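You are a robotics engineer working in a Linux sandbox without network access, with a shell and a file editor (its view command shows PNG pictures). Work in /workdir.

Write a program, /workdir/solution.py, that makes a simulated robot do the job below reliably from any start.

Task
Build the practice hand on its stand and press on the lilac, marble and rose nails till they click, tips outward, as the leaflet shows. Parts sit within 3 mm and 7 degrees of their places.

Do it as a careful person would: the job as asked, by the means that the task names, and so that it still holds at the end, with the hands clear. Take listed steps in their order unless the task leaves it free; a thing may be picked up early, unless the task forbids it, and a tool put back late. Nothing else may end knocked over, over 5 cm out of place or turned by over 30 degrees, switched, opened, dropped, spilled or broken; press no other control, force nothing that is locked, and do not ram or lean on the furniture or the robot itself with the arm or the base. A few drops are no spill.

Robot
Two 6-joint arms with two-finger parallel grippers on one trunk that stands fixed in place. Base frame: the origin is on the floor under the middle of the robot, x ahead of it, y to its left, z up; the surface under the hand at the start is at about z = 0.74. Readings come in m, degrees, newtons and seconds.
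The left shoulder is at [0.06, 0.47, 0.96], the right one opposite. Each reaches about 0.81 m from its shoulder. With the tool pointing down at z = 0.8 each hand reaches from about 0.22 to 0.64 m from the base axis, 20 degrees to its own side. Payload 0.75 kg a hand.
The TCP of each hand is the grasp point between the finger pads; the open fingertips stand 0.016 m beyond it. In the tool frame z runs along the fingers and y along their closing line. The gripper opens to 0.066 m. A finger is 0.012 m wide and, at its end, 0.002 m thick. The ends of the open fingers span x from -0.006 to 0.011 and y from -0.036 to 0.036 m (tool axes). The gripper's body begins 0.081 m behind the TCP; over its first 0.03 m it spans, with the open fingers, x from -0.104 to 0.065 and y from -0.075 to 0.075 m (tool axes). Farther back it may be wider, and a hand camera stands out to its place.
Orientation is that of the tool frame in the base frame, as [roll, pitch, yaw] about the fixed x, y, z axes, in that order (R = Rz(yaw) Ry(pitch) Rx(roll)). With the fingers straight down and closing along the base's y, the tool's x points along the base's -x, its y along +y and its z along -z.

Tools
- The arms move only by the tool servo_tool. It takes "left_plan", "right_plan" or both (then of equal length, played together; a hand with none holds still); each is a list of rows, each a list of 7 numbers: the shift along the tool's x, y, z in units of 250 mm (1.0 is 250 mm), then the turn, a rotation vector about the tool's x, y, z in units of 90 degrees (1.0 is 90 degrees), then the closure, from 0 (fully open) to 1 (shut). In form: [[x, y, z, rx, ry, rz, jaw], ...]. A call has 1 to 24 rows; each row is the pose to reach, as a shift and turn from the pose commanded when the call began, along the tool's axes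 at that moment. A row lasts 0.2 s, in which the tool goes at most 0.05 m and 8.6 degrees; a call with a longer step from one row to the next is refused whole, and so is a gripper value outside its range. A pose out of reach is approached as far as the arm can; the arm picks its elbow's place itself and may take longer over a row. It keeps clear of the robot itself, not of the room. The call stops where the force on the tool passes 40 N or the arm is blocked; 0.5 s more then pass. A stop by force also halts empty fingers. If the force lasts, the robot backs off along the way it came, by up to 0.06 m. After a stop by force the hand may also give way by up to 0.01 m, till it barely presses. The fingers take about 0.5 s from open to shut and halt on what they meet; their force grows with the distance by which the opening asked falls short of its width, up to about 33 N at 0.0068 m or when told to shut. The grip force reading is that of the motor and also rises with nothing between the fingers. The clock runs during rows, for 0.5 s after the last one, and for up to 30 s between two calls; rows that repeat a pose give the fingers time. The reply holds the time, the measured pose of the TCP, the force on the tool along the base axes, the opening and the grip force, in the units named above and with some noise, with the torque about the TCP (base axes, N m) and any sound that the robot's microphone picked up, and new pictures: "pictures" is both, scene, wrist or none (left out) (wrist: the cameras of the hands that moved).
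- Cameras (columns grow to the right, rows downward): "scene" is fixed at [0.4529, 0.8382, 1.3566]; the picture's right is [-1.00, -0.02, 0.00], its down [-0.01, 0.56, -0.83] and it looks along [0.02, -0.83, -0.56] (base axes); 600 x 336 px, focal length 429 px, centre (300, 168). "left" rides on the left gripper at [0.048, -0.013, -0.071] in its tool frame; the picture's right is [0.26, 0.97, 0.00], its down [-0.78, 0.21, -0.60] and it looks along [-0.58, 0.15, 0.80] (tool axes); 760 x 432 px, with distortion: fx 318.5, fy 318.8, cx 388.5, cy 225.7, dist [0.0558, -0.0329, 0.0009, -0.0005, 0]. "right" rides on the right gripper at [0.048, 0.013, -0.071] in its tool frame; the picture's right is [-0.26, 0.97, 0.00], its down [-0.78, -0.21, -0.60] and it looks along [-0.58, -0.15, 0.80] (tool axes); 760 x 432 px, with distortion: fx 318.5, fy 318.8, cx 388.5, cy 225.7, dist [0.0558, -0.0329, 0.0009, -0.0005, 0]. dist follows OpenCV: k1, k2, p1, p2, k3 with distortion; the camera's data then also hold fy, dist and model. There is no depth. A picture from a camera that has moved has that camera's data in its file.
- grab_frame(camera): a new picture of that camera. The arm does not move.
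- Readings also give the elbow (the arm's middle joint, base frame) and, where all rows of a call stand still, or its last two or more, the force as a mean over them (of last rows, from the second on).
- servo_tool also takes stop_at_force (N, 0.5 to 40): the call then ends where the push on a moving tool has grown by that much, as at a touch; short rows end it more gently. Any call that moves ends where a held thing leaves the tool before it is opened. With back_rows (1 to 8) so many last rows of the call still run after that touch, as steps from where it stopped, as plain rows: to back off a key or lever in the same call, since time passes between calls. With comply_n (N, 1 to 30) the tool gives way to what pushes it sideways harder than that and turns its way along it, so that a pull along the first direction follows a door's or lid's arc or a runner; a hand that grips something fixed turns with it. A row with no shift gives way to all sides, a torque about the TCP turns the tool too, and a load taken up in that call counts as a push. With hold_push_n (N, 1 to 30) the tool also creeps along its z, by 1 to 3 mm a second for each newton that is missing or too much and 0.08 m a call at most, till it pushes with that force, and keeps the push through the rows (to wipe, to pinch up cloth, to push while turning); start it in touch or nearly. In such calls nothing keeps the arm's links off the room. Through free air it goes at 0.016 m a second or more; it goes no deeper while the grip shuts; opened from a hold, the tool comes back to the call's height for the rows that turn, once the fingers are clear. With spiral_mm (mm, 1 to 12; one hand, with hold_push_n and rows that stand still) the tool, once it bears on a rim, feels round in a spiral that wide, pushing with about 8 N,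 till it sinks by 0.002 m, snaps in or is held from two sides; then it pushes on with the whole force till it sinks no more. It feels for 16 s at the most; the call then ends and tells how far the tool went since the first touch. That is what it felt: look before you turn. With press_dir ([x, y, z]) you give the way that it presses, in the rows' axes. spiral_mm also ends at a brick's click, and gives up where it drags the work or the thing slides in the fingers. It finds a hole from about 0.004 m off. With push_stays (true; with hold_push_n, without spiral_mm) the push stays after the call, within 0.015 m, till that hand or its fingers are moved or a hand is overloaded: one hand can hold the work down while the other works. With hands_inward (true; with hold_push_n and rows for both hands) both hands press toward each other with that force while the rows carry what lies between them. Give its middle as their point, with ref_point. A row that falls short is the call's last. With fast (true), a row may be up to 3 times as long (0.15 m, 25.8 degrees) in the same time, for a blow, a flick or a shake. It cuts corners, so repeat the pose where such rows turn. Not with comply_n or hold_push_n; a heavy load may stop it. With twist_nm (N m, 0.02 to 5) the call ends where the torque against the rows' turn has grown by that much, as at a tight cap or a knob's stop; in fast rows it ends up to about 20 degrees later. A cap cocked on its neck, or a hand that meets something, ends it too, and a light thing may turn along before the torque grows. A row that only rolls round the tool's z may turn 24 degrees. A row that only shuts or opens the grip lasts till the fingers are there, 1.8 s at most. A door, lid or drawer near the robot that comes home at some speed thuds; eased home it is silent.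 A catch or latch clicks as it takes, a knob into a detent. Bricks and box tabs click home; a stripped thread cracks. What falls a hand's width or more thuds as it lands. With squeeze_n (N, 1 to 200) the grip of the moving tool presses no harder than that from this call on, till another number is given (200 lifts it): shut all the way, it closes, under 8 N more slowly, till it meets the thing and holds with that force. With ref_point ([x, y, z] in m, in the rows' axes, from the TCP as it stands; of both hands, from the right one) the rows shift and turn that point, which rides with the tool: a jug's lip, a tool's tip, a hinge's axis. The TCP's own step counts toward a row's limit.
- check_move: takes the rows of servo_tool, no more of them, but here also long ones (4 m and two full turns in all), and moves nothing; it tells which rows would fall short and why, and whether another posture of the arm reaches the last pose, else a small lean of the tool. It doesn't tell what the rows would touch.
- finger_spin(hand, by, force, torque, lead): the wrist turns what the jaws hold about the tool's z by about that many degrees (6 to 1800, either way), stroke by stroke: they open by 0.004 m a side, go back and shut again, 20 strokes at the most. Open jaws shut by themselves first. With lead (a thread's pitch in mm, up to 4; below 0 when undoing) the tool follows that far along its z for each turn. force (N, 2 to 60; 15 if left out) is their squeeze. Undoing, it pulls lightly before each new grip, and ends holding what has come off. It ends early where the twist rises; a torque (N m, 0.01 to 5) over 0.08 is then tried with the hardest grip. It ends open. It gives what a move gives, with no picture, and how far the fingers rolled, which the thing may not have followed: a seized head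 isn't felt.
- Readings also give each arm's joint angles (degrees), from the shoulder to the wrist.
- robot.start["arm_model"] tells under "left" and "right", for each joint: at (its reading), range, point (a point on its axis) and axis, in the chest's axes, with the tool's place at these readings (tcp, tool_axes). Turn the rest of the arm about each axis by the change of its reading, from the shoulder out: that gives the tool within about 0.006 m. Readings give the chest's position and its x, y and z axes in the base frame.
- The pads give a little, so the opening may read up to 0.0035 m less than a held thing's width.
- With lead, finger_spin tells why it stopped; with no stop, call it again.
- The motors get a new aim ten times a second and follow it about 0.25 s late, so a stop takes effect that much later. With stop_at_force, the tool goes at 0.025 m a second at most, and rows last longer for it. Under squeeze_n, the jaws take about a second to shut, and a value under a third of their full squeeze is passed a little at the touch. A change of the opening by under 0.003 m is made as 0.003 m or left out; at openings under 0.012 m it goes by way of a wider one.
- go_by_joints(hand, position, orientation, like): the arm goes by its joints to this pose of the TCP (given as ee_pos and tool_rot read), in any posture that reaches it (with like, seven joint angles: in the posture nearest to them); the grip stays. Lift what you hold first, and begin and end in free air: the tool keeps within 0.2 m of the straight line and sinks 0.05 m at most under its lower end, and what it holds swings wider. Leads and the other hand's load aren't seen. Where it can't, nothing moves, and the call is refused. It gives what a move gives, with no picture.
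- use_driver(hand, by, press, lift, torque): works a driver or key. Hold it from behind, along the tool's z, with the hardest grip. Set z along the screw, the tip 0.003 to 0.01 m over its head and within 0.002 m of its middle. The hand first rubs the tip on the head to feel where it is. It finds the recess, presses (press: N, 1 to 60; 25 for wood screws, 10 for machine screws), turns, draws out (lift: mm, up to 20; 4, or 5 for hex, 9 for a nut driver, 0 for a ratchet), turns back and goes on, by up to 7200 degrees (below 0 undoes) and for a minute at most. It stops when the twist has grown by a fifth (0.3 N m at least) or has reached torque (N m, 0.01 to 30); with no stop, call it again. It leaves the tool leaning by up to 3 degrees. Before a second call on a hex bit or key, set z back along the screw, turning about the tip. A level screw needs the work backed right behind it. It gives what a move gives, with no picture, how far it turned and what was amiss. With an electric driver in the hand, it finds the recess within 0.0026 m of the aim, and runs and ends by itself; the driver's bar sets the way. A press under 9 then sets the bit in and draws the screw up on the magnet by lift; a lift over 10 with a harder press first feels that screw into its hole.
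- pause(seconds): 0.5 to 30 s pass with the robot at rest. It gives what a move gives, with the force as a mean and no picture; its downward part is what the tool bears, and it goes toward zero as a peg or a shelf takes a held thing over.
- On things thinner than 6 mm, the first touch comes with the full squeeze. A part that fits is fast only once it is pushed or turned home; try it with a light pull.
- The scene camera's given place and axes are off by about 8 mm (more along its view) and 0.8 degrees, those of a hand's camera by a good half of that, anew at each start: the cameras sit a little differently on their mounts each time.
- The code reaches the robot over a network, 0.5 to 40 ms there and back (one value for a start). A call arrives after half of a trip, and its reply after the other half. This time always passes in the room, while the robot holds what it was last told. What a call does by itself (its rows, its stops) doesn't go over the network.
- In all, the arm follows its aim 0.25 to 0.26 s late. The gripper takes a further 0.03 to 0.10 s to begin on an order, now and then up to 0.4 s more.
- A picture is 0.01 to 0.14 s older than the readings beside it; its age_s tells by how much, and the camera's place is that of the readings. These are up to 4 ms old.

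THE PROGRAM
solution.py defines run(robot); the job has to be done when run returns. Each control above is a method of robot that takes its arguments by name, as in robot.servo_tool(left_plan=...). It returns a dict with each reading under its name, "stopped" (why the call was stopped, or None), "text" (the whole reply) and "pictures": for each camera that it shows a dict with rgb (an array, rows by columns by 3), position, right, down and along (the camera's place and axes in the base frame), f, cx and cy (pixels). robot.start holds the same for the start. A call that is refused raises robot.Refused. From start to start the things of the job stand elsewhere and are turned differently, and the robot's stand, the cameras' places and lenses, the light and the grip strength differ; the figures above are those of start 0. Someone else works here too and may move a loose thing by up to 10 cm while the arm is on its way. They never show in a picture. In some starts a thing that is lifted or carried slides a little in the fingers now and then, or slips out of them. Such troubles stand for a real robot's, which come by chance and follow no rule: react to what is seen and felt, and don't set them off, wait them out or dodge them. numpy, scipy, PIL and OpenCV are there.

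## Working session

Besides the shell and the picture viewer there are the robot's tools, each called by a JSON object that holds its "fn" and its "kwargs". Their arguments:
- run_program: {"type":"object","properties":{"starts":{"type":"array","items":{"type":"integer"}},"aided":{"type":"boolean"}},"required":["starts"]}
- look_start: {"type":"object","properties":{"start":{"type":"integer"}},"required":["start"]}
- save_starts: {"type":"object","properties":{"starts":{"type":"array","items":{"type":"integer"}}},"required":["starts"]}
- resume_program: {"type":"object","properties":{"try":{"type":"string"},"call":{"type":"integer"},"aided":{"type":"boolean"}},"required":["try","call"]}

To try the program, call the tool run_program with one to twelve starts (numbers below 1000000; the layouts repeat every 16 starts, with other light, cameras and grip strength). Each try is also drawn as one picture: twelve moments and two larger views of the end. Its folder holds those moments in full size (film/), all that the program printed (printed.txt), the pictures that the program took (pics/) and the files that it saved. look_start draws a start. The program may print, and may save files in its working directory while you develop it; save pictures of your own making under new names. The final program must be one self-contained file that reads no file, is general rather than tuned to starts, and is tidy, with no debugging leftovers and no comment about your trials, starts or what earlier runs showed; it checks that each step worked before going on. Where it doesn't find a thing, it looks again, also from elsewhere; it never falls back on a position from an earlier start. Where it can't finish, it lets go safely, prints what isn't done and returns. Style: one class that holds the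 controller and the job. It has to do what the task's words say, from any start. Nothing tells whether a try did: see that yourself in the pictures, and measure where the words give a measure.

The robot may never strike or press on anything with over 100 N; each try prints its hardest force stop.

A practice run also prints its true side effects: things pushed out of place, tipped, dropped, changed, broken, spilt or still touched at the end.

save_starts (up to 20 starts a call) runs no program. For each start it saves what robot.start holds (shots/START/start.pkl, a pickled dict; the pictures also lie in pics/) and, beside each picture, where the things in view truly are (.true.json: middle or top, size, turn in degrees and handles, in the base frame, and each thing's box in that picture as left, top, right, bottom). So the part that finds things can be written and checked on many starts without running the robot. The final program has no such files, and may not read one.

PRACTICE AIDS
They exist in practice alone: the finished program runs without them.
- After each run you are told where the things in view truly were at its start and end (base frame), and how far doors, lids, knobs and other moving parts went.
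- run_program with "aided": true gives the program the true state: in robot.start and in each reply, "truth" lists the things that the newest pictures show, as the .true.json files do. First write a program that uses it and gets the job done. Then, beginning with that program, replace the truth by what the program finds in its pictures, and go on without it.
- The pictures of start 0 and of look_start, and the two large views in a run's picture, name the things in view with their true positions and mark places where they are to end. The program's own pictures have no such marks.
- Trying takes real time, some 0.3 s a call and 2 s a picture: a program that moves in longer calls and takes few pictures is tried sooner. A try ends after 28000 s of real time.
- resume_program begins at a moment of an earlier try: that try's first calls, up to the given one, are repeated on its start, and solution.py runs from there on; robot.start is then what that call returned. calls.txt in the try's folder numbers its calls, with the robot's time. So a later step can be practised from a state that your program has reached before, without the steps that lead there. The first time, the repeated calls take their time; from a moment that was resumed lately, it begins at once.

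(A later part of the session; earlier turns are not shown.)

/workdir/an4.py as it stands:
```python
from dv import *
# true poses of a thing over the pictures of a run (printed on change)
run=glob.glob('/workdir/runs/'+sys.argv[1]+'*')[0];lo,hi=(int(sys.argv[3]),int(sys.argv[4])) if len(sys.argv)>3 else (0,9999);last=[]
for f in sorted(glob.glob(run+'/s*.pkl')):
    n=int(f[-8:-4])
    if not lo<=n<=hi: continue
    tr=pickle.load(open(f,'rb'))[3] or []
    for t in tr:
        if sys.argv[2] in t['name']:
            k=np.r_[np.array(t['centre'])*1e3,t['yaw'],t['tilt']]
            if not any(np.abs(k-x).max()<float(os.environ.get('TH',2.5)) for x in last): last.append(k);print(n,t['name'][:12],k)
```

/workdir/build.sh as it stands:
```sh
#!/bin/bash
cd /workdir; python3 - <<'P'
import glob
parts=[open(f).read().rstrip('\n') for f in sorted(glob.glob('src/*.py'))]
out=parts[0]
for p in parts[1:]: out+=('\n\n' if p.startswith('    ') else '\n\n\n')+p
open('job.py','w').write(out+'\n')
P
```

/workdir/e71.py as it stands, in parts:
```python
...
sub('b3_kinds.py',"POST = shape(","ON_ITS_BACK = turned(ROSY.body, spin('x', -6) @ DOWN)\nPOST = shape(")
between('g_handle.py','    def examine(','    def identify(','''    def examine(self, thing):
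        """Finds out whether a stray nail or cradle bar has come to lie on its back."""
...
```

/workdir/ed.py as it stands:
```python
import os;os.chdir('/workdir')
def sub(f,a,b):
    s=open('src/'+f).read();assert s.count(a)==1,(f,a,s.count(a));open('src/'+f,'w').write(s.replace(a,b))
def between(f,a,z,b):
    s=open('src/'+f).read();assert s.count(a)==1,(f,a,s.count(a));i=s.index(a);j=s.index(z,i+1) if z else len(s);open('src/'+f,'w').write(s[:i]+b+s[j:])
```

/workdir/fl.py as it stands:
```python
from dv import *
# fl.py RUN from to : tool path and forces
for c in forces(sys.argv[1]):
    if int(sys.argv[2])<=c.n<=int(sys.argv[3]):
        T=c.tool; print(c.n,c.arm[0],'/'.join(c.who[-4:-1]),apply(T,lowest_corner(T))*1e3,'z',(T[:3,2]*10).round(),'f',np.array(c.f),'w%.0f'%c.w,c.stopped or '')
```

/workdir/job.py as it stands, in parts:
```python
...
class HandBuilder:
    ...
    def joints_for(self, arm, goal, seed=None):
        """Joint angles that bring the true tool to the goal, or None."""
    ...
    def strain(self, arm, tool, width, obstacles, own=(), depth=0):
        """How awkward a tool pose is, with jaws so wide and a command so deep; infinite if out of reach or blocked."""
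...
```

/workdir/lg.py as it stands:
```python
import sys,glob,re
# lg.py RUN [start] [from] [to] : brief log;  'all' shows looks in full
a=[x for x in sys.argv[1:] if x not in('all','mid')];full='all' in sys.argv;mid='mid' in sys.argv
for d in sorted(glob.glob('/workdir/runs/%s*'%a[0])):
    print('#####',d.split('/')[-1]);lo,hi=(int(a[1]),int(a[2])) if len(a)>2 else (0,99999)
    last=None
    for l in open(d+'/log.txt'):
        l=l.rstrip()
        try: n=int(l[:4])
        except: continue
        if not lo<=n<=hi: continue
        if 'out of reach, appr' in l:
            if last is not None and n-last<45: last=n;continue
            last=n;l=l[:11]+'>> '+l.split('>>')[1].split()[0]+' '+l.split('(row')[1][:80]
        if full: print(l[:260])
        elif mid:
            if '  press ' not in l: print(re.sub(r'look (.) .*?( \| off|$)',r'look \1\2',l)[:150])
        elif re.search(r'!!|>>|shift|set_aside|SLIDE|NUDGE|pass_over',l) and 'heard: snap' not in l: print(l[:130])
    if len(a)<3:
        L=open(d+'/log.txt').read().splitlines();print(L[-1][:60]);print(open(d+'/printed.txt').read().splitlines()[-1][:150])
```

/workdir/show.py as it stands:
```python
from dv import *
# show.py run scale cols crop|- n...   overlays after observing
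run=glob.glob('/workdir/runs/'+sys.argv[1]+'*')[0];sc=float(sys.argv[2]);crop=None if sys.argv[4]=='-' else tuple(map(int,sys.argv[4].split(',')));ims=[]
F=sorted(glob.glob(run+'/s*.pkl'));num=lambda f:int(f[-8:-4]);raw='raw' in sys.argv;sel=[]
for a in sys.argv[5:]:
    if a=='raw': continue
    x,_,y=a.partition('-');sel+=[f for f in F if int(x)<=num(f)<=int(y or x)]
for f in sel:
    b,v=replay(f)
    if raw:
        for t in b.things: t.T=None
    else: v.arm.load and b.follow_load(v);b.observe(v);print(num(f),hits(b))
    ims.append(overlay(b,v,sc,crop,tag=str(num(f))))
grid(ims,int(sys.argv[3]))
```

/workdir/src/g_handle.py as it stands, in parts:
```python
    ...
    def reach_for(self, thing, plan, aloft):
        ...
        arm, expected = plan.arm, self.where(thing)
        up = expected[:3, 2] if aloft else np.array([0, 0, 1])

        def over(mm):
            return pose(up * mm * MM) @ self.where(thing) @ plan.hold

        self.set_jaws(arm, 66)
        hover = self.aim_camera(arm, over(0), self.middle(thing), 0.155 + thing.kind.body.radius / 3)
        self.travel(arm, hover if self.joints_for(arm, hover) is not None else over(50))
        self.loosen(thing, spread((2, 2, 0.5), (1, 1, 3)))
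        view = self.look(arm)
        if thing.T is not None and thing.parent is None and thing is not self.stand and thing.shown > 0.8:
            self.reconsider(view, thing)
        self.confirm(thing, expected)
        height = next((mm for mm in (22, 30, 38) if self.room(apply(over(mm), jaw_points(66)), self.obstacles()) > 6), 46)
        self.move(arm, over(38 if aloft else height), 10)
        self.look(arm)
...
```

```bash
cd /workdir && cp -r src src_v14 && python3 an9.py 093 | awk '{print}' | cut -c1-150
```

```text
150 386 middle r z [-0.2 23. ] n5 F26 slide [ 2.  -0.3] max 2.0 twist -0.6 yaw [0.0] -> [-1.0] 
150 458 ring n l z [-0.1 30.1] n6 F30 slide [-0.6 -1.4] max 1.7 twist 0.6 yaw [0.0] -> [2.0] 
150 534 index  r z [-0.1 23.2] n6 F24 slide [ 1.7 -1.2] max 2.0 twist -0.5 yaw [-1.0] -> [-3.0] 
150 765 little l z [-1.5 25.6] n5 F20 slide [-1.7 -2.3] max 2.9 twist 0.9 yaw [0.0] -> [1.0] 
150 830 thumb  r z [-0.3 23.5] n7 F32 slide [-0.7 -2. ] max 2.5 twist 0.2 yaw [0.0] -> [0.0] 
163 389 middle r z [ 0.  23.3] n6 F27 slide [-0.1  0.1] max 1.0 twist -0.3 yaw [0.0] -> [0.0] 
163 497 ring n r z [-12.1  27.3] n4 F19 slide [-0.4  0.5] max 0.6 twist -0.6 yaw [1.0] -> [1.0] 
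163 554 index  r z [-0.2 23.1] n4 F20 slide [ 1.  -0.6] max 1.6 twist -0.5 yaw [-1.0] -> [-2.0] 
163 674 little l z [-0.6 23. ] n6 F26 slide [-0.  -0.8] max 0.9 twist 0.2 yaw [1.0] -> [2.0] 
163 746 thumb  r z [ 0.2 23. ] n6 F30 slide [-0.9 -0.6] max 1.1 twist 0.4 yaw [-2.0] -> [-1.0] 
164 555 middle r z [-12.9  27.1] n6 F27 slide [ 2.  -0.1] max 2.0 twist -0.4 yaw [1.0] -> [0.0] 
164 659 ring n l z [ 0.6 23.2] n5 F19 slide [-2.6 -1.3] max 2.9 twist 0.5 yaw [-1.0] -> [-1.0] 
164 723 index  r z [-0.1 29.9] n6 F29 slide [ 1.3 -0.7] max 1.6 twist -0.5 yaw [1.0] -> [0.0] 
164 829 little l z [-0.6 23.5] n5 F18 slide [-0.5 -1.2] max 1.3 twist 0.2 yaw [1.0] -> [2.0] 
164 892 thumb  r z [-0.2 30.7] n7 F32 slide [ 1.2 -2.7] max 3.0 twist -0.1 yaw [1.0] -> [1.0] 
165 389 middle r z [-0.1 23.4] n4 F13 slide [-0.7 -2.5] max 2.6 twist -0.6 yaw [1.0] -> [-1.0] 
165 453 ring n r z [-12.9  27.2] n3 F15 slide [ 0.7 -0.3] max 0.8 twist -0.5 yaw [0.0] -> [-2.0] 
165 516 index  r z [ 0.1 23.3] n4 F22 slide [ 0.2 -1.7] max 1.8 twist -0.5 yaw [-1.0] -> [-2.0] 
165 619 little l z [-0.9 30.2] n4 F17 slide [-0.8 -1.8] max 2.0 twist 0.3 yaw [0.0] -> [1.0] 
165 679 thumb  r z [ 0.1 23.5] n5 F25 slide [-1.3 -2.3] max 2.6 twist 0.1 yaw [1.0] -> [0.0] 
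167 485 middle r z [ 0.1 22.9] n4 F20 slide [ 0.5 -0.3] max 0.6 twist -0.5 yaw [1.0] -> [0.0] 
167 590 ring n l z [-0.2 23. ] n4 F16 slide [ 0.4 -0.1] max 1.4 twist -0.1 yaw [-1.0] -> [-1.0] 
167 658 index  r z [-0.2 23. ] n4 F13 slide [-0.2 -0.8] max 0.9 twist 0.1 yaw [-1.0] -> [0.0] 
167 768 little l z [-0.  29.9] n5 F24 slide [-0.3 -0.9] max 1.1 twist 0.4 yaw [1.0] -> [1.0] 
167 832 thumb  r z [-0.3 23.1] n5 F20 slide [-0.1 -1.5] max 1.5 twist 0.2 yaw [1.0] -> [1.0] 
168 419 middle r z [-0.2 22.6] n6 F30 slide [0.8 0.1] max 0.8 twist -0.7 yaw [1.0] -> [0.0] 
168 576 ring n r z [-12.9  27.2] n5 F24 slide [ 2.4 -0.2] max 2.5 twist -0.8 yaw [-1.0] -> [1.0] 
168 636 index  r z [ 0.1 22.9] n6 F28 slide [ 0.5 -1.2] max 1.8 twist -0.1 yaw [0.0] -> [-2.0] 
168 763 little l z [-0.5 30.1] n5 F19 slide [-1.2 -0.7] max 1.4 twist 0.2 yaw [0.0] -> [-1.0] 
168 825 thumb  r z [-0.1 23. ] n5 F22 slide [ 0.3 -1.5] max 1.6 twist -0.3 yaw [1.0] -> [0.0] 
169 406 middle r z [ 0.  23.3] n5 F24 slide [ 0.3 -0.7] max 0.8 twist -0.1 yaw [0.0] -> [0.0] 
169 476 ring n l z [-0.2 22.9] n5 F19 slide [ 1.  -1.2] max 1.9 twist 0.6 yaw [0.0] -> [0.0] 
169 536 index  r z [-0.  23.1] n6 F28 slide [ 1.4 -1.8] max 2.2 twist -0.6 yaw [0.0] -> [-2.0] 
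169 651 little l z [-0.3 23. ] n5 F21 slide [-0.8 -0.4] max 1.0 twist 0.6 yaw [0.0] -> [2.0] 
169 724 thumb  r z [ 0.1 23.3] n6 F25 slide [ 0.2 -1.2] max 1.3 twist -0.2 yaw [-2.0] -> [-2.0] 
170 410 middle r z [-0.3 30. ] n4 F18 slide [-0.6 -0.6] max 0.9 twist -0.2 yaw [0.0] -> [-1.0] 
170 518 ring n l z [ 0.1 30. ] n5 F19 slide [ 0.9 -1.4] max 1.7 twist 0.4 yaw [0.0] -> [1.0] 
170 581 index  r z [-0.1 23. ] n4 F16 slide [ 1.3 -0.4] max 1.3 twist -0.6 yaw [1.0] -> [0.0] 
170 695 little l z [-0.4 22.8] n5 F24 slide [ 0.1 -0.1] max 0.6 twist 0.1 yaw [0.0] -> [-1.0] 
170 764 thumb  r z [-0.4 23.1] n5 F24 slide [ 0.6 -1. ] max 1.2 twist -0.2 yaw [-1.0] -> [-2.0] 
171 417 middle r z [-0.2 22.8] n5 F25 slide [ 0.3 -0.2] max 0.5 twist -0.5 yaw [1.0] -> [2.0] 
171 521 ring n l z [-0.1 23.3] n5 F18 slide [ 0.1 -0.2] max 0.7 twist 0.4 yaw [0.0] -> [1.0] 
171 588 index  r z [ 0.2 23.1] n5 F23 slide [ 1.  -0.1] max 1.0 twist -0.4 yaw [1.0] -> [-1.0] 
171 697 little l z [-1.1 22.9] n6 F25 slide [-0.  -0.8] max 1.2 twist 0.3 yaw [2.0] -> [4.0] 
171 759 thumb  r z [ 0.3 23.3] n5 F18 slide [-0.1 -0.9] max 0.9 twist -0.2 yaw [-1.0] -> [0.0] 
172 494 middle r z [ 16.7 -16.6] n5 F25 slide [-0.1  0.3] max 0.7 twist 0.1 yaw [0.0] -> [2.0] 
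172 558 ring n r z [25.6 25.9] n2 F12 slide [-0.1 -0.3] max 0.3 twist -0.0 yaw [0.0] -> [0.0] 
172 629 index  l z [-26.6  26.2] n3 F17 slide [ 1.4 -0.5] max 1.4 twist -0.2 yaw [-1.0] -> [-1.0] 
172 699 little r z [13.1 27.2] n3 F18 slide [-0.8 -0.5] max 1.0 twist 0.5 yaw [-1.0] -> [1.0] 
172 767 thumb  l z [ 0.4 22.9] n4 F17 slide [ 0.5 -0.2] max 0.6 twist -0.6 yaw [2.0] -> [1.0] 
204 405 middle r z [ 16.1 -16.4] n5 F18 slide [ 0.8 -0.4] max 1.2 twist 0.3 yaw [0.0] -> [0.0] 
204 472 ring n r z [ -0.1 -15.7] n5 F18 slide [-0.5  0.4] max 0.7 twist 0.2 yaw [1.0] -> [0.0] 
204 553 index  l z [-25.7  25.7] n4 F19 slide [ 1.6 -0.4] max 1.6 twist -0.8 yaw [0.0] -> [-1.0] 
204 621 little r z [ 9.6 20.8] n4 F20 slide [-0.2 -1.3] max 1.5 twist 0.4 yaw [2.0] -> [2.0] 
204 697 thumb  l z [-0.1 22.9] n5 F18 slide [ 0.5 -1.3] max 1.4 twist -0.0 yaw [1.0] -> [0.0] 
220 409 middle r z [ 16.5 -16.9] n5 F17 slide [-0.7 -0.1] max 1.2 twist -0.0 yaw [0.0] -> [2.0] 
220 478 ring n r z [21.1 21.2] n3 F15 slide [-1.8 -0.1] max 1.9 twist 0.4 yaw [-1.0] -> [1.0] 
220 547 index  l z [-26.   26.1] n3 F14 slide [ 1.3 -0.7] max 1.5 twist 0.1 yaw [0.0] -> [-1.0] 
220 617 little r z [13.  27.2] n4 F27 slide [-1.5 -0.9] max 1.9 twist 0.9 yaw [-2.0] -> [0.0] 
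220 697 thumb  l z [ 0.1 23.1] n5 F26 slide [ 0.1 -0.5] max 0.6 twist -0.2 yaw [0.0] -> [-1.0] 
```

View /workdir/runs/093_start204/film.png

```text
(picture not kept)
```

```bash
cd /workdir && python3 lg.py 093_start168 430 520 mid | cut -c1-220 | head -40; cat src/d_arm.py
```

```text
##### 093_start168
 432 1292s == DONE middle nail [-0.1 -0.8  0.1  0.1  0.1  0.8]
 432 1292s == ring nail failures 0
 432 1299s grasp marble nail right cost 12 lean 40 at [ 320.5 -206.9  757.9]
 433 1302s >> right  18: the arm would meet the robot's body; short by 0.016 m and 1.0 degrees)
 434 1304s   look r
 436 1306s   look r
 449 1312s   !! in grasp the right hand does not get to its place
 449 1312s recover
 450 1313s review
 453 1321s   look l
 453 1321s == ring nail failures 1
 453 1326s grasp marble nail right cost 14 lean 40 at [ 320.3 -206.8  758. ]
 458 1335s   look r
 460 1337s   look r
 473 1342s   !! in grasp the right hand does not get to its place
 473 1342s recover
 474 1343s review
 477 1349s   look l
 477 1349s == ring nail failures 2
 477 1351s grasp marble nail right cost 16 lean 0 at [ 320.2 -206.8  758. ] relay
 481 1358s   look r
 483 1360s   look r
 490 1365s   width 13.4 [-0.   0.5 -0.8  0.2  0.   0. ]
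 490 1365s put_down [294.  -42.  738.3]
 498 1378s let_go
 506 1388s   look r
 508 1392s   look r
 510 1395s   look r
 513 1400s   look r
 516 1408s grasp marble nail left cost 8 lean 8 at [293.9 -38.6 739.9]
    # ------------------------------------------------------------ arm model

    def make_arm(self, name, side):
        start = self.robot.start
        model = start['arm_model'][name]
        chest = np.array(start['chest position'])
        axes = np.array(model['axis'])[JOINTS]
        tool = Rotation.from_matrix(np.array(model['tool_axes']).T).as_matrix()
        camera = Rotation.from_matrix(np.array([[0.2564 * side, 0.9666, 0], [-0.7757, 0.2058 * side, -0.5967],
                                                [-0.5765, 0.1529 * side, 0.8026]]).T).as_matrix()
        return Bag(name=name, side=side, at=np.array(model['at'])[JOINTS] * DEG,
                   limits=np.array(model['range'])[JOINTS] * DEG, points=np.array(model['point'])[JOINTS] + chest,
                   axes=axes / norm(axes, axis=1)[:, None], tool=pose(model['tcp'] + chest, tool),
                   mount=pose((0.0483, -0.0126 * side, -0.0708), camera), errors=np.zeros(len(ARM_SPREAD)),
                   q=None, aim=None, jaw=0.0, push=0, load=None, tint=None)

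    def chain(self, arm, q):
        """The tool's pose as it is read at these joint angles, and its Jacobian in the base frame."""
        T, axes, points = np.eye(4), [], []
        for axis, point, angle in zip(arm.axes, arm.points, q - arm.at):
            axes.append(T[:3, :3] @ axis)
            points.append(apply(T, point))
            R = rotation(axis * angle)
            T = T @ pose(point - R @ point, R)
        T = T @ arm.tool
        axes = np.array(axes)
        return T, np.vstack([np.cross(axes, T[:3, 3] - np.array(points)).T, axes.T])

    def leverage(self, T, J):
        """How far each joint lifts the weight of the hand."""
        return J[2] + np.cross(J[3:].T, -0.12 * T[:3, 2])[:, 2]

    def error_basis(self, T, J):
        """How joint offsets, a tool offset, sag and local play move the true tool, as twists in its own frame."""
        own = np.kron(np.eye(2), T[:3, :3].T) @ J
        return np.c_[own, np.eye(6), (own * self.leverage(T, J))[:, [1, 2, 4]], np.eye(6), np.zeros((6, 6))]

    def true_chain(self, arm, q):
        T, J = self.chain(arm, q)
        return T @ from_twist(self.error_basis(T, J) @ arm.errors), J

    def tool(self, arm):
        return self.true_chain(arm, arm.q)[0]

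    def miss(self, T, goal):
        return np.r_[goal[:3, 3] - T[:3, 3], Rotation.from_matrix(goal[:3, :3] @ T[:3, :3].T).as_rotvec()]

    def joints_for(self, arm, goal, seed=None):
        """Joint angles that bring the true tool to the goal, or None."""
        wrist = apply(goal, WRIST) - arm.points[1]
        if norm(wrist) > REACH + 0.012:
            return None
        q = seed
        if q is None:
            bearing = np.arctan2(wrist[1], wrist[0])
            bend = np.arccos(min(norm(wrist) / 0.606, 0.99))
            q = np.array([-arm.side * bearing, np.pi / 2 - bend, 2 * bend, 0, np.pi / 2 - bend, 0])
            q[5] = to_twist(inv(self.chain(arm, q)[0]) @ goal)[5] * np.sign(arm.axes[5] @ arm.tool[:3, 2])
        for _ in range(25):
            T, J = self.true_chain(arm, q)
            error = self.miss(T, goal)
            if norm(error) < 2e-5:
                break
            step = solve(J.T @ J + 1e-5 * np.eye(6), J.T @ error)
            q = q + step * min(1, 0.4 / np.abs(step).max())
        else:
            return None
        if seed is None:
            q[5] = (q[5] + np.pi) % (2 * np.pi) - np.pi
        inside = np.all((q > arm.limits[:, 0] + 4 * DEG) & (q < arm.limits[:, 1] - 4 * DEG))
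        return q if inside and q[2] > 14 * DEG and q[4] > 10 * DEG else None

    def dead_band(self, arm, q):
        """Middle and half width of the range of (command - angle) within which friction holds each joint."""
        lever = -self.leverage(*self.chain(arm, q))
        middle = np.array([0, -0.03 - 2.95 * lever[1], -1.1 * lever[2], 0, 0, 0])
        half = np.array([0.13, 0.45 + 1.42 * lever[1], 0.45, 0.2, 0.25, 0.15])
        return middle * DEG, half * DEG

    # ------------------------------------------------------------ arm motion

    def take_readings(self, reply):
        self.reply = reply
        self.clicks += any(line.startswith('heard') and ('snap' in line or 'click' in line) for line in reply['text'].splitlines())
        for arm in self.arms:
            read = pose(reply[arm.name + '_ee_pos'],
                        Rotation.from_euler('xyz', reply[arm.name + '_tool_rot'], degrees=True).as_matrix())
            q = np.array(reply[arm.name + '_joint angles'])[JOINTS] * DEG
            T, J = self.chain(arm, q)
            weight = spread(0.1, 0.04) ** -2
            q += solve(J.T * weight @ J + np.eye(6) / (0.05 * DEG) ** 2, J.T * weight @ self.miss(T, read))
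            if arm.q is not None:
                self.forget_play(arm, np.exp(-norm(q - arm.q) / (40 * DEG)))
            arm.q = q
            arm.width = reply[arm.name + '_gripper_width'] / MM
            if arm.aim is None:
                arm.aim = arm.q + self.dead_band(arm, arm.q)[0]

    def send(self, arm, aims, **options):
        """Commands joint angles, one row each."""
        back = inv(self.chain(arm, arm.aim)[0])
        scale = np.repeat([0.25, np.pi / 2], 3)
        rows = [[*map(float, to_twist(back @ self.chain(arm, q)[0]) / scale), float(arm.jaw)] for q in aims]
        try:
            reply = self.robot.servo_tool(**{arm.name + '_plan': rows}, **options)
        except self.robot.Refused as refusal:
            raise Setback(f'a move was refused: {refusal}') from refusal
        self.take_readings(reply)
        arm.aim = arm.q if reply['stopped'] or 'out of reach' in reply['text'] else aims[-1]
        if arm.load and arm.jaw == 1 and (arm.width < 2 or 'left the tool' in (reply['stopped'] or '')):
            thing, arm.load = arm.load, None
            self.lose(thing)
            raise Setback(f'the {thing.kind.name} slipped out')
        if reply['stopped']:
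            raise Setback(f'the {arm.name} hand was stopped')
        return reply

    def drive(self, arm, path):
        """Runs through joint angles, adding to each command what friction takes from it; notes if it then bears on something."""
        self.relax(arm)
        before, way = arm.q, np.zeros(6)
        offset = arm.aim - arm.q - self.dead_band(arm, arm.q)[0]
        moved = np.abs(np.array(path) - arm.q).max(0) > 0.01 * DEG
        aims = []
        for q in path:
            way = np.where(np.abs(q - before) > 0.01 * DEG, np.sign(q - before), way)
            middle, half = self.dead_band(arm, q)
            if not aims:
                aims.append(arm.q + self.dead_band(arm, arm.q)[0] + offset + 0.8 * way * half)
            aims.append(q + middle + offset + way * half)
            before = q
        aims += [aims[-1]] * 2 + [before + middle + offset]
        aims = self.short_steps(arm, aims)
        while len(aims) > 24:
            self.send(arm, aims[:20])
            aims = aims[20:]
        push = self.send(arm, aims)[arm.name + '_ft_force'][2]
        if push > TOUCH:
            arm.push = push
        else:
            arm.aim = np.where(moved, arm.q + self.dead_band(arm, arm.q)[0], arm.aim)

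    def short_steps(self, arm, aims):
        """Splits rows that would go farther than a row may."""
        rows, last = [], arm.aim
        for q in aims:
            step = self.miss(self.chain(arm, last)[0], self.chain(arm, q)[0])
            n = int(max(norm(step[:3]) / 0.046, norm(step[3:]) / (8 * DEG))) + 1
            rows += [last + (q - last) * k / n for k in range(1, n + 1)]
            last = q
        return rows

    def straight(self, arm, q0, q1, step):
        """Joint angles along a straight line of the tool, in steps of so many millimetres."""
        T0, T1 = self.true_chain(arm, q0)[0], self.true_chain(arm, q1)[0]
        n = int(max(norm(T1[:3, 3] - T0[:3, 3]) / (step * MM), np.abs(q1 - q0).max() / (7 * DEG))) + 1
        path = []
        for share in np.arange(1, n) / n:
            q = q0 + (q1 - q0) * share
            T = self.true_chain(arm, q)[0]
            T[:3, 3] = T0[:3, 3] + (T1[:3, 3] - T0[:3, 3]) * share
            exact = self.joints_for(arm, T, q)
            path.append(q if exact is None else exact)
        return path + [q1]

    def move(self, arm, goal, step=6):
        """Moves the true tool straight to a pose."""
        q = self.joints_for(arm, goal, arm.q)
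        if q is None:
            raise Setback('out of reach')
        self.drive(arm, self.straight(arm, arm.q, q, step))

    def settle(self, arm, goal, point=(0, 0, 0), within=(0.5, 0.5, 1.0), frame=np.eye(3), tries=12):
        """Brings a point that rides with the tool to its place, to so many millimetres along the frame's axes.

        It goes no lower than where it touches something, and tells how far that is above the place (mm).
        """
        weight = 1 / spread(within, 1.5)
        turn = np.kron(np.eye(2), frame.T)
        raised = 0
        for _ in range(tries):
            if arm.push:
                self.relax(arm)
                raised = max(raised, (apply(self.tool(arm), point) - apply(goal, point))[2] / MM + 0.3)
            T, J = self.true_chain(arm, arm.q)
            error = self.miss(T, goal)
            error[:3] = apply(above(goal, raised), point) - apply(T, point)
            error = weight * (turn @ error)
            if np.abs(error).max() < 1:
                break
            J[:3] += np.cross(J[3:].T, T[:3, :3] @ point).T
            J = weight[:, None] * (turn @ J)
            options = []
            for count in range(1, 7):
                for chosen in map(list, combinations(range(6), count)):
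                    step = np.zeros(6)
                    step[chosen] = np.linalg.lstsq(J[:, chosen], error, rcond=None)[0]
                    options.append((norm(error - J @ step) ** 2 + norm(J[:, chosen] * JITTER[chosen]) ** 2, step))
            left, step = min(options, key=lambda option: option[0])
            if left > 0.9 * error @ error and np.abs(error).max() < 1.6:
                break
            self.drive(arm, [arm.q + step / max(1, np.abs(step).max() / (6 * DEG))])
        if norm(apply(above(goal, raised), point) - apply(self.tool(arm), point)) > 6 * MM:
            raise Setback(f'the {arm.name} hand does not get to its place')
        return raised

    def press(self, arm, goal, point, force):
        """Bears down by so many newtons more with a point that rides with the tool, keeping it over its place."""
        T, J = self.true_chain(arm, arm.q)
        level = self.joints_for(arm, above(goal, (apply(T, point) - apply(goal, point))[2] / MM), arm.q)
        step = np.zeros(6) if level is None else 0.5 * (level - arm.q)
        kick = 0.5 * self.dead_band(arm, arm.q)[1] * np.sign(step) * (np.abs(step) > 0.05 * DEG)
        step += J.T @ np.r_[0, 0, -1, np.cross(T[:3, :3] @ point, (0, 0, -1))] * force / STIFFNESS
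        reply = self.send(arm, [arm.aim + step * k / 3 + kick for k in (1, 2, 3, 3, 3)] + [arm.aim + step])
        arm.push = max(reply[arm.name + '_ft_force'][2], 1)

    def bear_down(self, arm, goal, force, till=lambda: False):
        """Lowers the fingertips over their place till they bear on something with this force, or till told."""
        point = lowest_corner(goal)
        for _ in range(6 + force // 3):
            if arm.push > force - 1.5 or till():
                break
            if (apply(goal, point) - apply(self.tool(arm), point))[2] > 8 * MM:
                raise Setback(f'the {arm.name} hand finds nothing to press on')
            self.press(arm, goal, point, np.clip(0.7 * (force - arm.push), 2, 3 if arm.push < 4 else 6))

    def relax(self, arm):
        """Takes a push off without moving."""
        if arm.push:
            arm.push, step = 0, arm.q + self.dead_band(arm, arm.q)[0] - arm.aim
            self.send(arm, self.short_steps(arm, [arm.aim + step * k / 4 for k in (1, 2, 3, 4)]))

    def set_jaws(self, arm, width):
        """Opens the jaws to so many millimetres; 0 grips."""
        jaw = float(np.clip(1 - width / 66, 0, 1))
        if jaw != arm.jaw:
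            arm.jaw = jaw
            self.send(arm, [arm.aim], squeeze_n=200)
            if width == 0 or arm.width < min(width, 66) - 4:
                self.send(arm, [arm.aim] * 2)
            if 10 < arm.width < min(width, 66) - 4:
                # jaws that are wedged between things would lift them
                self.set_jaws(arm, arm.width - 4)

    def slacken(self, arm, force):
        """Squeezes with no more than this force till the jaws are set anew."""
        self.send(arm, [arm.aim] * 4, squeeze_n=force)

    def release(self, arm, width):
        """Opens from a slack grip, as the pads would flick a light part away from a hard one."""
        arm.load = None
        with suppress(Setback):
            self.slacken(arm, 2)
        self.set_jaws(arm, width)
```

```bash
cd /workdir && grep -h "meet the robot" runs/09*/log.txt | cut -c1-260 | head -8; grep -c "meet the robot" runs/09[23]*/log.txt | grep -v ":0"; python3 fl.py 093_start168 432 450 | cut -c1-170; grep -n "PLATFORM\|^REACH\|PATIENCE" src/*.py | head
```

```text
 455 1073s    >> right hand out of reach, approached as far as the arm can: row 16 (row 16: the arm would meet the robot's body; short by 0.013 m and 0.0 degrees)
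 457 1075s    >> right hand out of reach, approached as far as the arm can: row 1 (row 1: the arm would meet the robot's body; short by 0.006 m and 1.0 degrees)
 460 1078s    >> right hand out of reach, approached as far as the arm can: row 1 (row 1: the arm would meet the robot's body; short by 0.005 m and 1.0 degrees)
 461 1078s    >> right hand out of reach, approached as far as the arm can: row 1 (row 1: the arm would meet the robot's body; short by 0.005 m and 1.0 degrees)
 462 1078s    >> right hand out of reach, approached as far as the arm can: row 1 (row 1: the arm would meet the robot's body; short by 0.004 m and 1.0 degrees)
 463 1079s    >> right hand out of reach, approached as far as the arm can: row 1 (row 1: the arm would meet the robot's body; short by 0.005 m and 1.0 degrees)
 464 1079s    >> right hand out of reach, approached as far as the arm can: row 1 (row 1: the arm would meet the robot's body; short by 0.005 m and 1.0 degrees)
 465 1080s    >> right hand out of reach, approached as far as the arm can: row 1 (row 1: the arm would meet the robot's body; short by 0.004 m and 1.0 degrees)
runs/092_start149/log.txt:14
runs/093_start165/log.txt:1
runs/093_start168/log.txt:29
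432 l press_on/park/travel [306.4 361.5 933.5] z [ -0.  -0. -10.] f [ 0.5  0.3 -0.5] w66 
433 r grasp/reach_for/travel [ 265.6 -201.8  797.1] z [ 7.  0. -8.] f [ 1.5  4.3 -1. ] w66 
434 r grasp/reach_for/look [ 265.5 -201.9  797. ] z [ 7.  0. -8.] f [ 1.3  3.2 -1.1] w66 
435 r grasp/reach_for/move [ 265.4 -202.5  797.1] z [ 7.  0. -8.] f [ 0.9  3.7 -1.9] w66 
436 r grasp/reach_for/look [ 265.3 -202.6  797. ] z [ 7.  0. -8.] f [ 1.9  3.6 -0.5] w66 
437 r fetch/grasp/reach_for [ 264.9 -202.3  796.6] z [ 6.  0. -8.] f [ 0.5  5.3 -1.6] w28 
438 r grasp/reach_for/settle [ 264.8 -202.5  796.5] z [ 6.  0. -8.] f [ 0.9  4.4 -1.2] w28 
439 r grasp/reach_for/settle [ 264.6 -202.7  796.4] z [ 6.  0. -8.] f [-0.1  4.6 -0.8] w28 
440 r grasp/reach_for/settle [ 264.6 -202.7  796.4] z [ 6.  0. -8.] f [ 0.9  2.1 -1.1] w28 
441 r grasp/reach_for/settle [ 264.7 -202.6  796.4] z [ 6.  0. -8.] f [ 1.   2.7 -0.4] w28 
442 r grasp/reach_for/settle [ 264.7 -202.6  796.4] z [ 7.  0. -8.] f [ 0.4  2.2 -1.2] w28 
443 r grasp/reach_for/settle [ 264.6 -202.6  796.4] z [ 6.  0. -8.] f [ 1.1  1.5 -0.7] w28 
444 r grasp/reach_for/settle [ 264.6 -202.8  796.4] z [ 6.  0. -8.] f [-0.1  1.9 -1.1] w28 
445 r grasp/reach_for/settle [ 264.5 -202.9  796.4] z [ 6.  0. -8.] f [1.1 1.2 0.3] w28 
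446 r grasp/reach_for/settle [ 264.5 -202.9  796.3] z [ 6.  0. -8.] f [ 0.9  2.3 -0.6] w28 
447 r grasp/reach_for/settle [ 264.4 -202.9  796.3] z [ 7.  0. -8.] f [ 0.3  1.8 -1.1] w28 
448 r grasp/reach_for/settle [ 264.4 -203.1  796.3] z [ 7.  0. -8.] f [ 1.3  1.7 -0.4] w28 
449 r grasp/reach_for/settle [ 264.4 -203.1  796.3] z [ 7.  0. -8.] f [ 1.5  1.7 -0.6] w28 
450 r recover/rise/move [ 263.4 -203.7  825.8] z [ 6.  0. -8.] f [ 1.6 -0.1 -1.6] w28 
src/c_head.py:4:REACH = 0.590
src/c_head.py:12:PLATFORM = np.array([0.185, 0.85])
src/c_head.py:16:PATIENCE = 6000
src/f_plan.py:39:        platform_room = -1 if q is None else (apply(above(self.chain(arm, q)[0], -depth), HOUSING)[:, ::2] - PLATFORM).max(1).min() / MM
src/h_job.py:366:        while step.failures < 12 and self.reply['t'] < PATIENCE:
```

```bash
cd /workdir && python3 - <<'E'
from ed import *
sub('g_handle.py',"hover if self.joints_for(arm, hover) is not None else over(50)","hover if np.isfinite(self.strain(arm, hover, 66, [])) else over(50)")
E
./build.sh; python3 lg.py 093_start164 | cut -c1-150; python3 lg.py 093_start150 | cut -c1-150; python3 lg.py 093_start150 540 720 mid | grep -v "look [lr]$" | cut -c1-150
```

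```text
##### 093_start164
  30  158s shift [-30.  50.   0.]
  94  287s shift [0. 0. 0.]
 210  626s   !! in slide_in the middle finger did not go in
 914 2141s     thumb nail [ 0.5 -0.7  0.5 -0.7  0.   1.3]
The hand is built and all five nails have clicked.
##### 093_start150
  30  143s shift [-30.  20.   0.]
  94  279s shift [0. 0. 0.]
 611 1503s   !! in grasp the jaws did not close on the lilac nail as they should
 675 1621s    >> stopped in row 5 (left hand): the held thing left the tool; the commanded pose is now the measured one
 675 1621s   !! in align the lilac nail slipped out
 689 1647s   !! in grasp the lilac nail is not where it was
 899 2079s     thumb nail [ 0.2  0.   0.4 -1.3 -0.5  0.7]
The hand is built and all five nails have clicked.
##### 093_start150
 547 1411s == DONE index nail [-0.2 -0.5  0.  -0.1  0.  -1.5]
 547 1411s == little nail failures 0
 547 1415s grasp lilac nail right cost 17 lean 8 at [ 376.8 -296.8  757.9] relay
 564 1432s   width 13.6 [-0.   0.8  0.   0.3  0.   0. ]
 564 1432s put_down [316.  -41.4 739. ]
 571 1444s let_go
 589 1474s grasp lilac nail left cost 9 lean 8 at [316.7 -37.6 740.5]
 611 1503s   !! in grasp the jaws did not close on the lilac nail as they should
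 611 1503s recover
 612 1504s review
 615 1510s == little nail failures 1
 626 1535s grasp lilac nail left cost 12 lean 8 at [318.8 -36.7 739.2]
 650 1565s   width 12.7 [ 0.   0.7 -3.5  0.4 -0.  -0. ]
 650 1566s present
 656 1585s   look l | off [-2.5 -1.6 23.3 -0.2  0.5 -0.3]
 658 1589s   look l | off [ 1.6 -2.1  9.3 -0.3  0.3 -0.2]
 665 1601s   aligned  | off [-0.3 -0.4  4.3  0.   0.7 -0.1]
 666 1603s   look l | off [-0.2 -0.   4.4  0.2  0.8 -0.3]
 666 1603s   aligned  | off [-0.2 -0.   4.4  0.2  0.8 -0.3]
 667 1606s   look l | off [-0.2  0.1  4.5  0.3  0.7 -0.4]
 671 1612s   aligned  | off [-0.1 -1.9  7.4 -0.4  0.1  0.1]
 672 1614s   look l | off [ 0.1 -1.7  7.6 -0.3  0.2  0.1]
 675 1621s    >> stopped in row 5 (left hand): the held thing left the tool; the commanded pose is now the measured one
 675 1621s   !! in align the lilac nail slipped out
 675 1621s recover
 676 1623s review
 680 1630s   look l | off [ 0.1 -4.8  0.6  0.7  0.7 -0.8]
 680 1630s == little nail failures 2
 687 1643s grasp lilac nail left cost 2 lean 23 at [370.1  93.  779.5]
 689 1647s   !! in grasp the lilac nail is not where it was
 689 1647s recover
 689 1647s review
 691 1652s == little nail failures 3
 698 1665s grasp lilac nail left cost 3 lean 31 at [370.1  93.1 779.2]
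 710 1680s   width 12.7 [-0.1 -0.2 -1.7  0.6  0.1  0.1]
 710 1680s present
 712 1684s   look l | off [ 0.  -1.3 18.8 -0.9 -0.9 -3.2]
 714 1687s   look l | off [ 0.2 -4.  20.7 -0.3  0.4 -0.8]
 716 1690s   look l | off [-1.9 -2.7  9.3  0.4  0.5  0. ]
```

```bash
cd /workdir && python3 fl.py 093_start150 596 612 | cut -c1-130; python3 fl.py 093_start150 636 651 | cut -c1-130; python3 an4.py 093_start150 lilac 585 630 | cut -c1-150; python3 show.py 093_start150 2 2 230,60,530,300 $(ls runs/093_start150/s0*.pkl | sed 's/.*s0//;s/.pkl//' | awk '$1>595 && $1<660' | awk 'NR==1||NR==2||NR==3||NR>=9' | head -6)
```

```text
596 l grasp/reach_for/look [317.1 -39.5 762.7] z [ -0.  -1. -10.] f [-0.3  1.8 -0.3] w66 
597 l fetch/grasp/reach_for [317.7 -40.3 763.8] z [ -0.  -1. -10.] f [-4.3  8.3 -0.6] w23 
598 l grasp/reach_for/settle [315.4 -38.4 748.9] z [ -0.  -1. -10.] f [ 3.2 -7.5 -1.9] w23 
599 l grasp/reach_for/settle [317.  -37.5 750.1] z [ -0.  -1. -10.] f [ 2.5 -6.7 -1.3] w23 
600 l grasp/reach_for/settle [316.8 -39.2 753.8] z [ -0.  -1. -10.] f [ 3.  -5.7 -0.6] w23 
601 l grasp/reach_for/move [317.5 -37.1 742. ] z [  0.  -1. -10.] f [ 0.6 -2.5 -1. ] w23 
602 l grasp/reach_for/look [317.5 -37.1 742.1] z [  0.  -1. -10.] f [ 0.4 -2.1 -2.1] w23 
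603 l grasp/reach_for/settle [316.4 -39.  743.2] z [ -0.  -1. -10.] f [-3.4  5.5 -0.8] w23 
604 l grasp/reach_for/settle [317.3 -39.  740.9] z [  0.  -1. -10.] f [-0.9  1.8 -0.1] w23 
605 l grasp/reach_for/bear_down [316.1 -38.2 739.5] z [ -0.  -1. -10.] f [ 0.5 -1.6 -0.5] w23 
606 l grasp/reach_for/bear_down [315.8 -36.7 738.3] z [ -0.  -1. -10.] f [-3.   4.   1.3] w23 
607 l grasp/reach_for/bear_down [316.4 -36.8 738.3] z [ -0.  -1. -10.] f [-4.4  7.7  5.9] w23 
608 l fetch/grasp/reach_for [317.3 -38.7 741.2] z [ -0.  -1. -10.] f [-3.   6.2 -0.8] w23 
609 l install/fetch/grasp [317.9 -39.4 743.5] z [  0.  -1. -10.] f [-0.6  1.  -1.2] w0 
610 l install/fetch/grasp [317.9 -39.5 743.6] z [  0.  -1. -10.] f [-0.3  1.7 -0.1] w0 
611 l install/fetch/grasp [318.1 -39.9 743.6] z [  0.  -1. -10.] f [ 3.1 -5.4  0.4] w25 
612 l recover/rise/move [316.6 -38.  768.5] z [ -0.  -1. -10.] f [ 4.5 -9.7 -1.3] w25 
636 l grasp/reach_for/settle [317.7 -38.4 758.6] z [ -0.  -1. -10.] f [ 4.2 -8.7 -0.7] w24 
637 l grasp/reach_for/settle [320.6 -39.6 763.8] z [  0.  -1. -10.] f [ 3.9 -6.7  0. ] w24 
638 l grasp/reach_for/settle [317.9 -38.4 760. ] z [ -0.  -1. -10.] f [-2.6  3.7 -1.2] w24 
639 l grasp/reach_for/settle [320.2 -39.6 759.4] z [  0.  -1. -10.] f [ 3.8 -8.2 -0.6] w24 
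640 l grasp/reach_for/move [317.6 -38.2 742.7] z [ -0.  -1. -10.] f [-3.1  5.5 -0.3] w24 
641 l grasp/reach_for/look [317.6 -38.4 743.1] z [ -0.  -1. -10.] f [-3.5  5.6 -1.1] w24 
642 l grasp/reach_for/settle [320.1 -39.8 739.9] z [  0.  -1. -10.] f [ 2.3 -5.5 -0.3] w24 
643 l grasp/reach_for/settle [319.6 -38.9 740.1] z [  0.  -1. -10.] f [-1.9  3.4 -1.3] w24 
644 l grasp/reach_for/bear_down [318.8 -37.9 738.9] z [ -0.  -1. -10.] f [ 6.9 -9.8  2.5] w24 
645 l grasp/reach_for/bear_down [318.6 -36.7 739.5] z [ -0.  -1. -10.] f [-3.4  6.6  1.2] w24 
646 l grasp/reach_for/bear_down [319.5 -37.6 738.9] z [ -0.  -1. -10.] f [-0.9  3.2  8. ] w24 
647 l fetch/grasp/reach_for [319.2 -37.8 740.3] z [ -0.  -1. -10.] f [-2.8  4.5 -1.6] w24 
648 l install/fetch/grasp [319.3 -38.2 740.5] z [ -0.  -1. -10.] f [ 3.8 -5.8  0.2] w12 
649 l install/fetch/grasp [319.2 -38.2 740.6] z [ -0.  -1. -10.] f [ 2.3 -6.1  0.1] w12 
650 l install/fetch/grasp [319.5 -38.7 740.1] z [  0.  -1. -10.] f [ 5.  -9.1 -0.3] w13 
651 l present/rise/move [319.8 -39.7 757.1] z [  0.  -1. -10.] f [ 3.1 -6.  -1.4] w13 
586 lilac nail [365. -22. 780. -69.   0.]
586 lilac nail [314. -40. 742. 178.   0.]
596 stan:0.84/0.0 crad:0.64/0.1 long:0.73/0.1 medi:0.81/0.3 lila:0.82/1.0 thum:0.86/0.1 lila:0.76/1.0 rose:0.87/1.0
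602 stan:0.84/0.0 crad:0.76/0.0 marb:0.74/0.1 medi:0.74/0.2 lila:0.84/1.0 lila:0.79/1.0 rose:0.87/0.7
615 stan:0.87/0.6 crad:0.60/0.5 palm:0.84/0.5 long:0.83/0.7 marb:0.88/0.9 medi:0.76/0.6 lila:0.79/0.3 medi:0.78/0.6 marb:0.86/0.8 shor:0.83/0.7 thum:0.82/0.6
633 long:0.85/0.2 marb:0.80/0.9 medi:0.75/0.2 marb:0.80/0.9 lila:0.74/1.0
641 marb:0.72/0.2 lila:0.79/1.0
652 crad:0.77/0.1 lila:0.84/0.6
```

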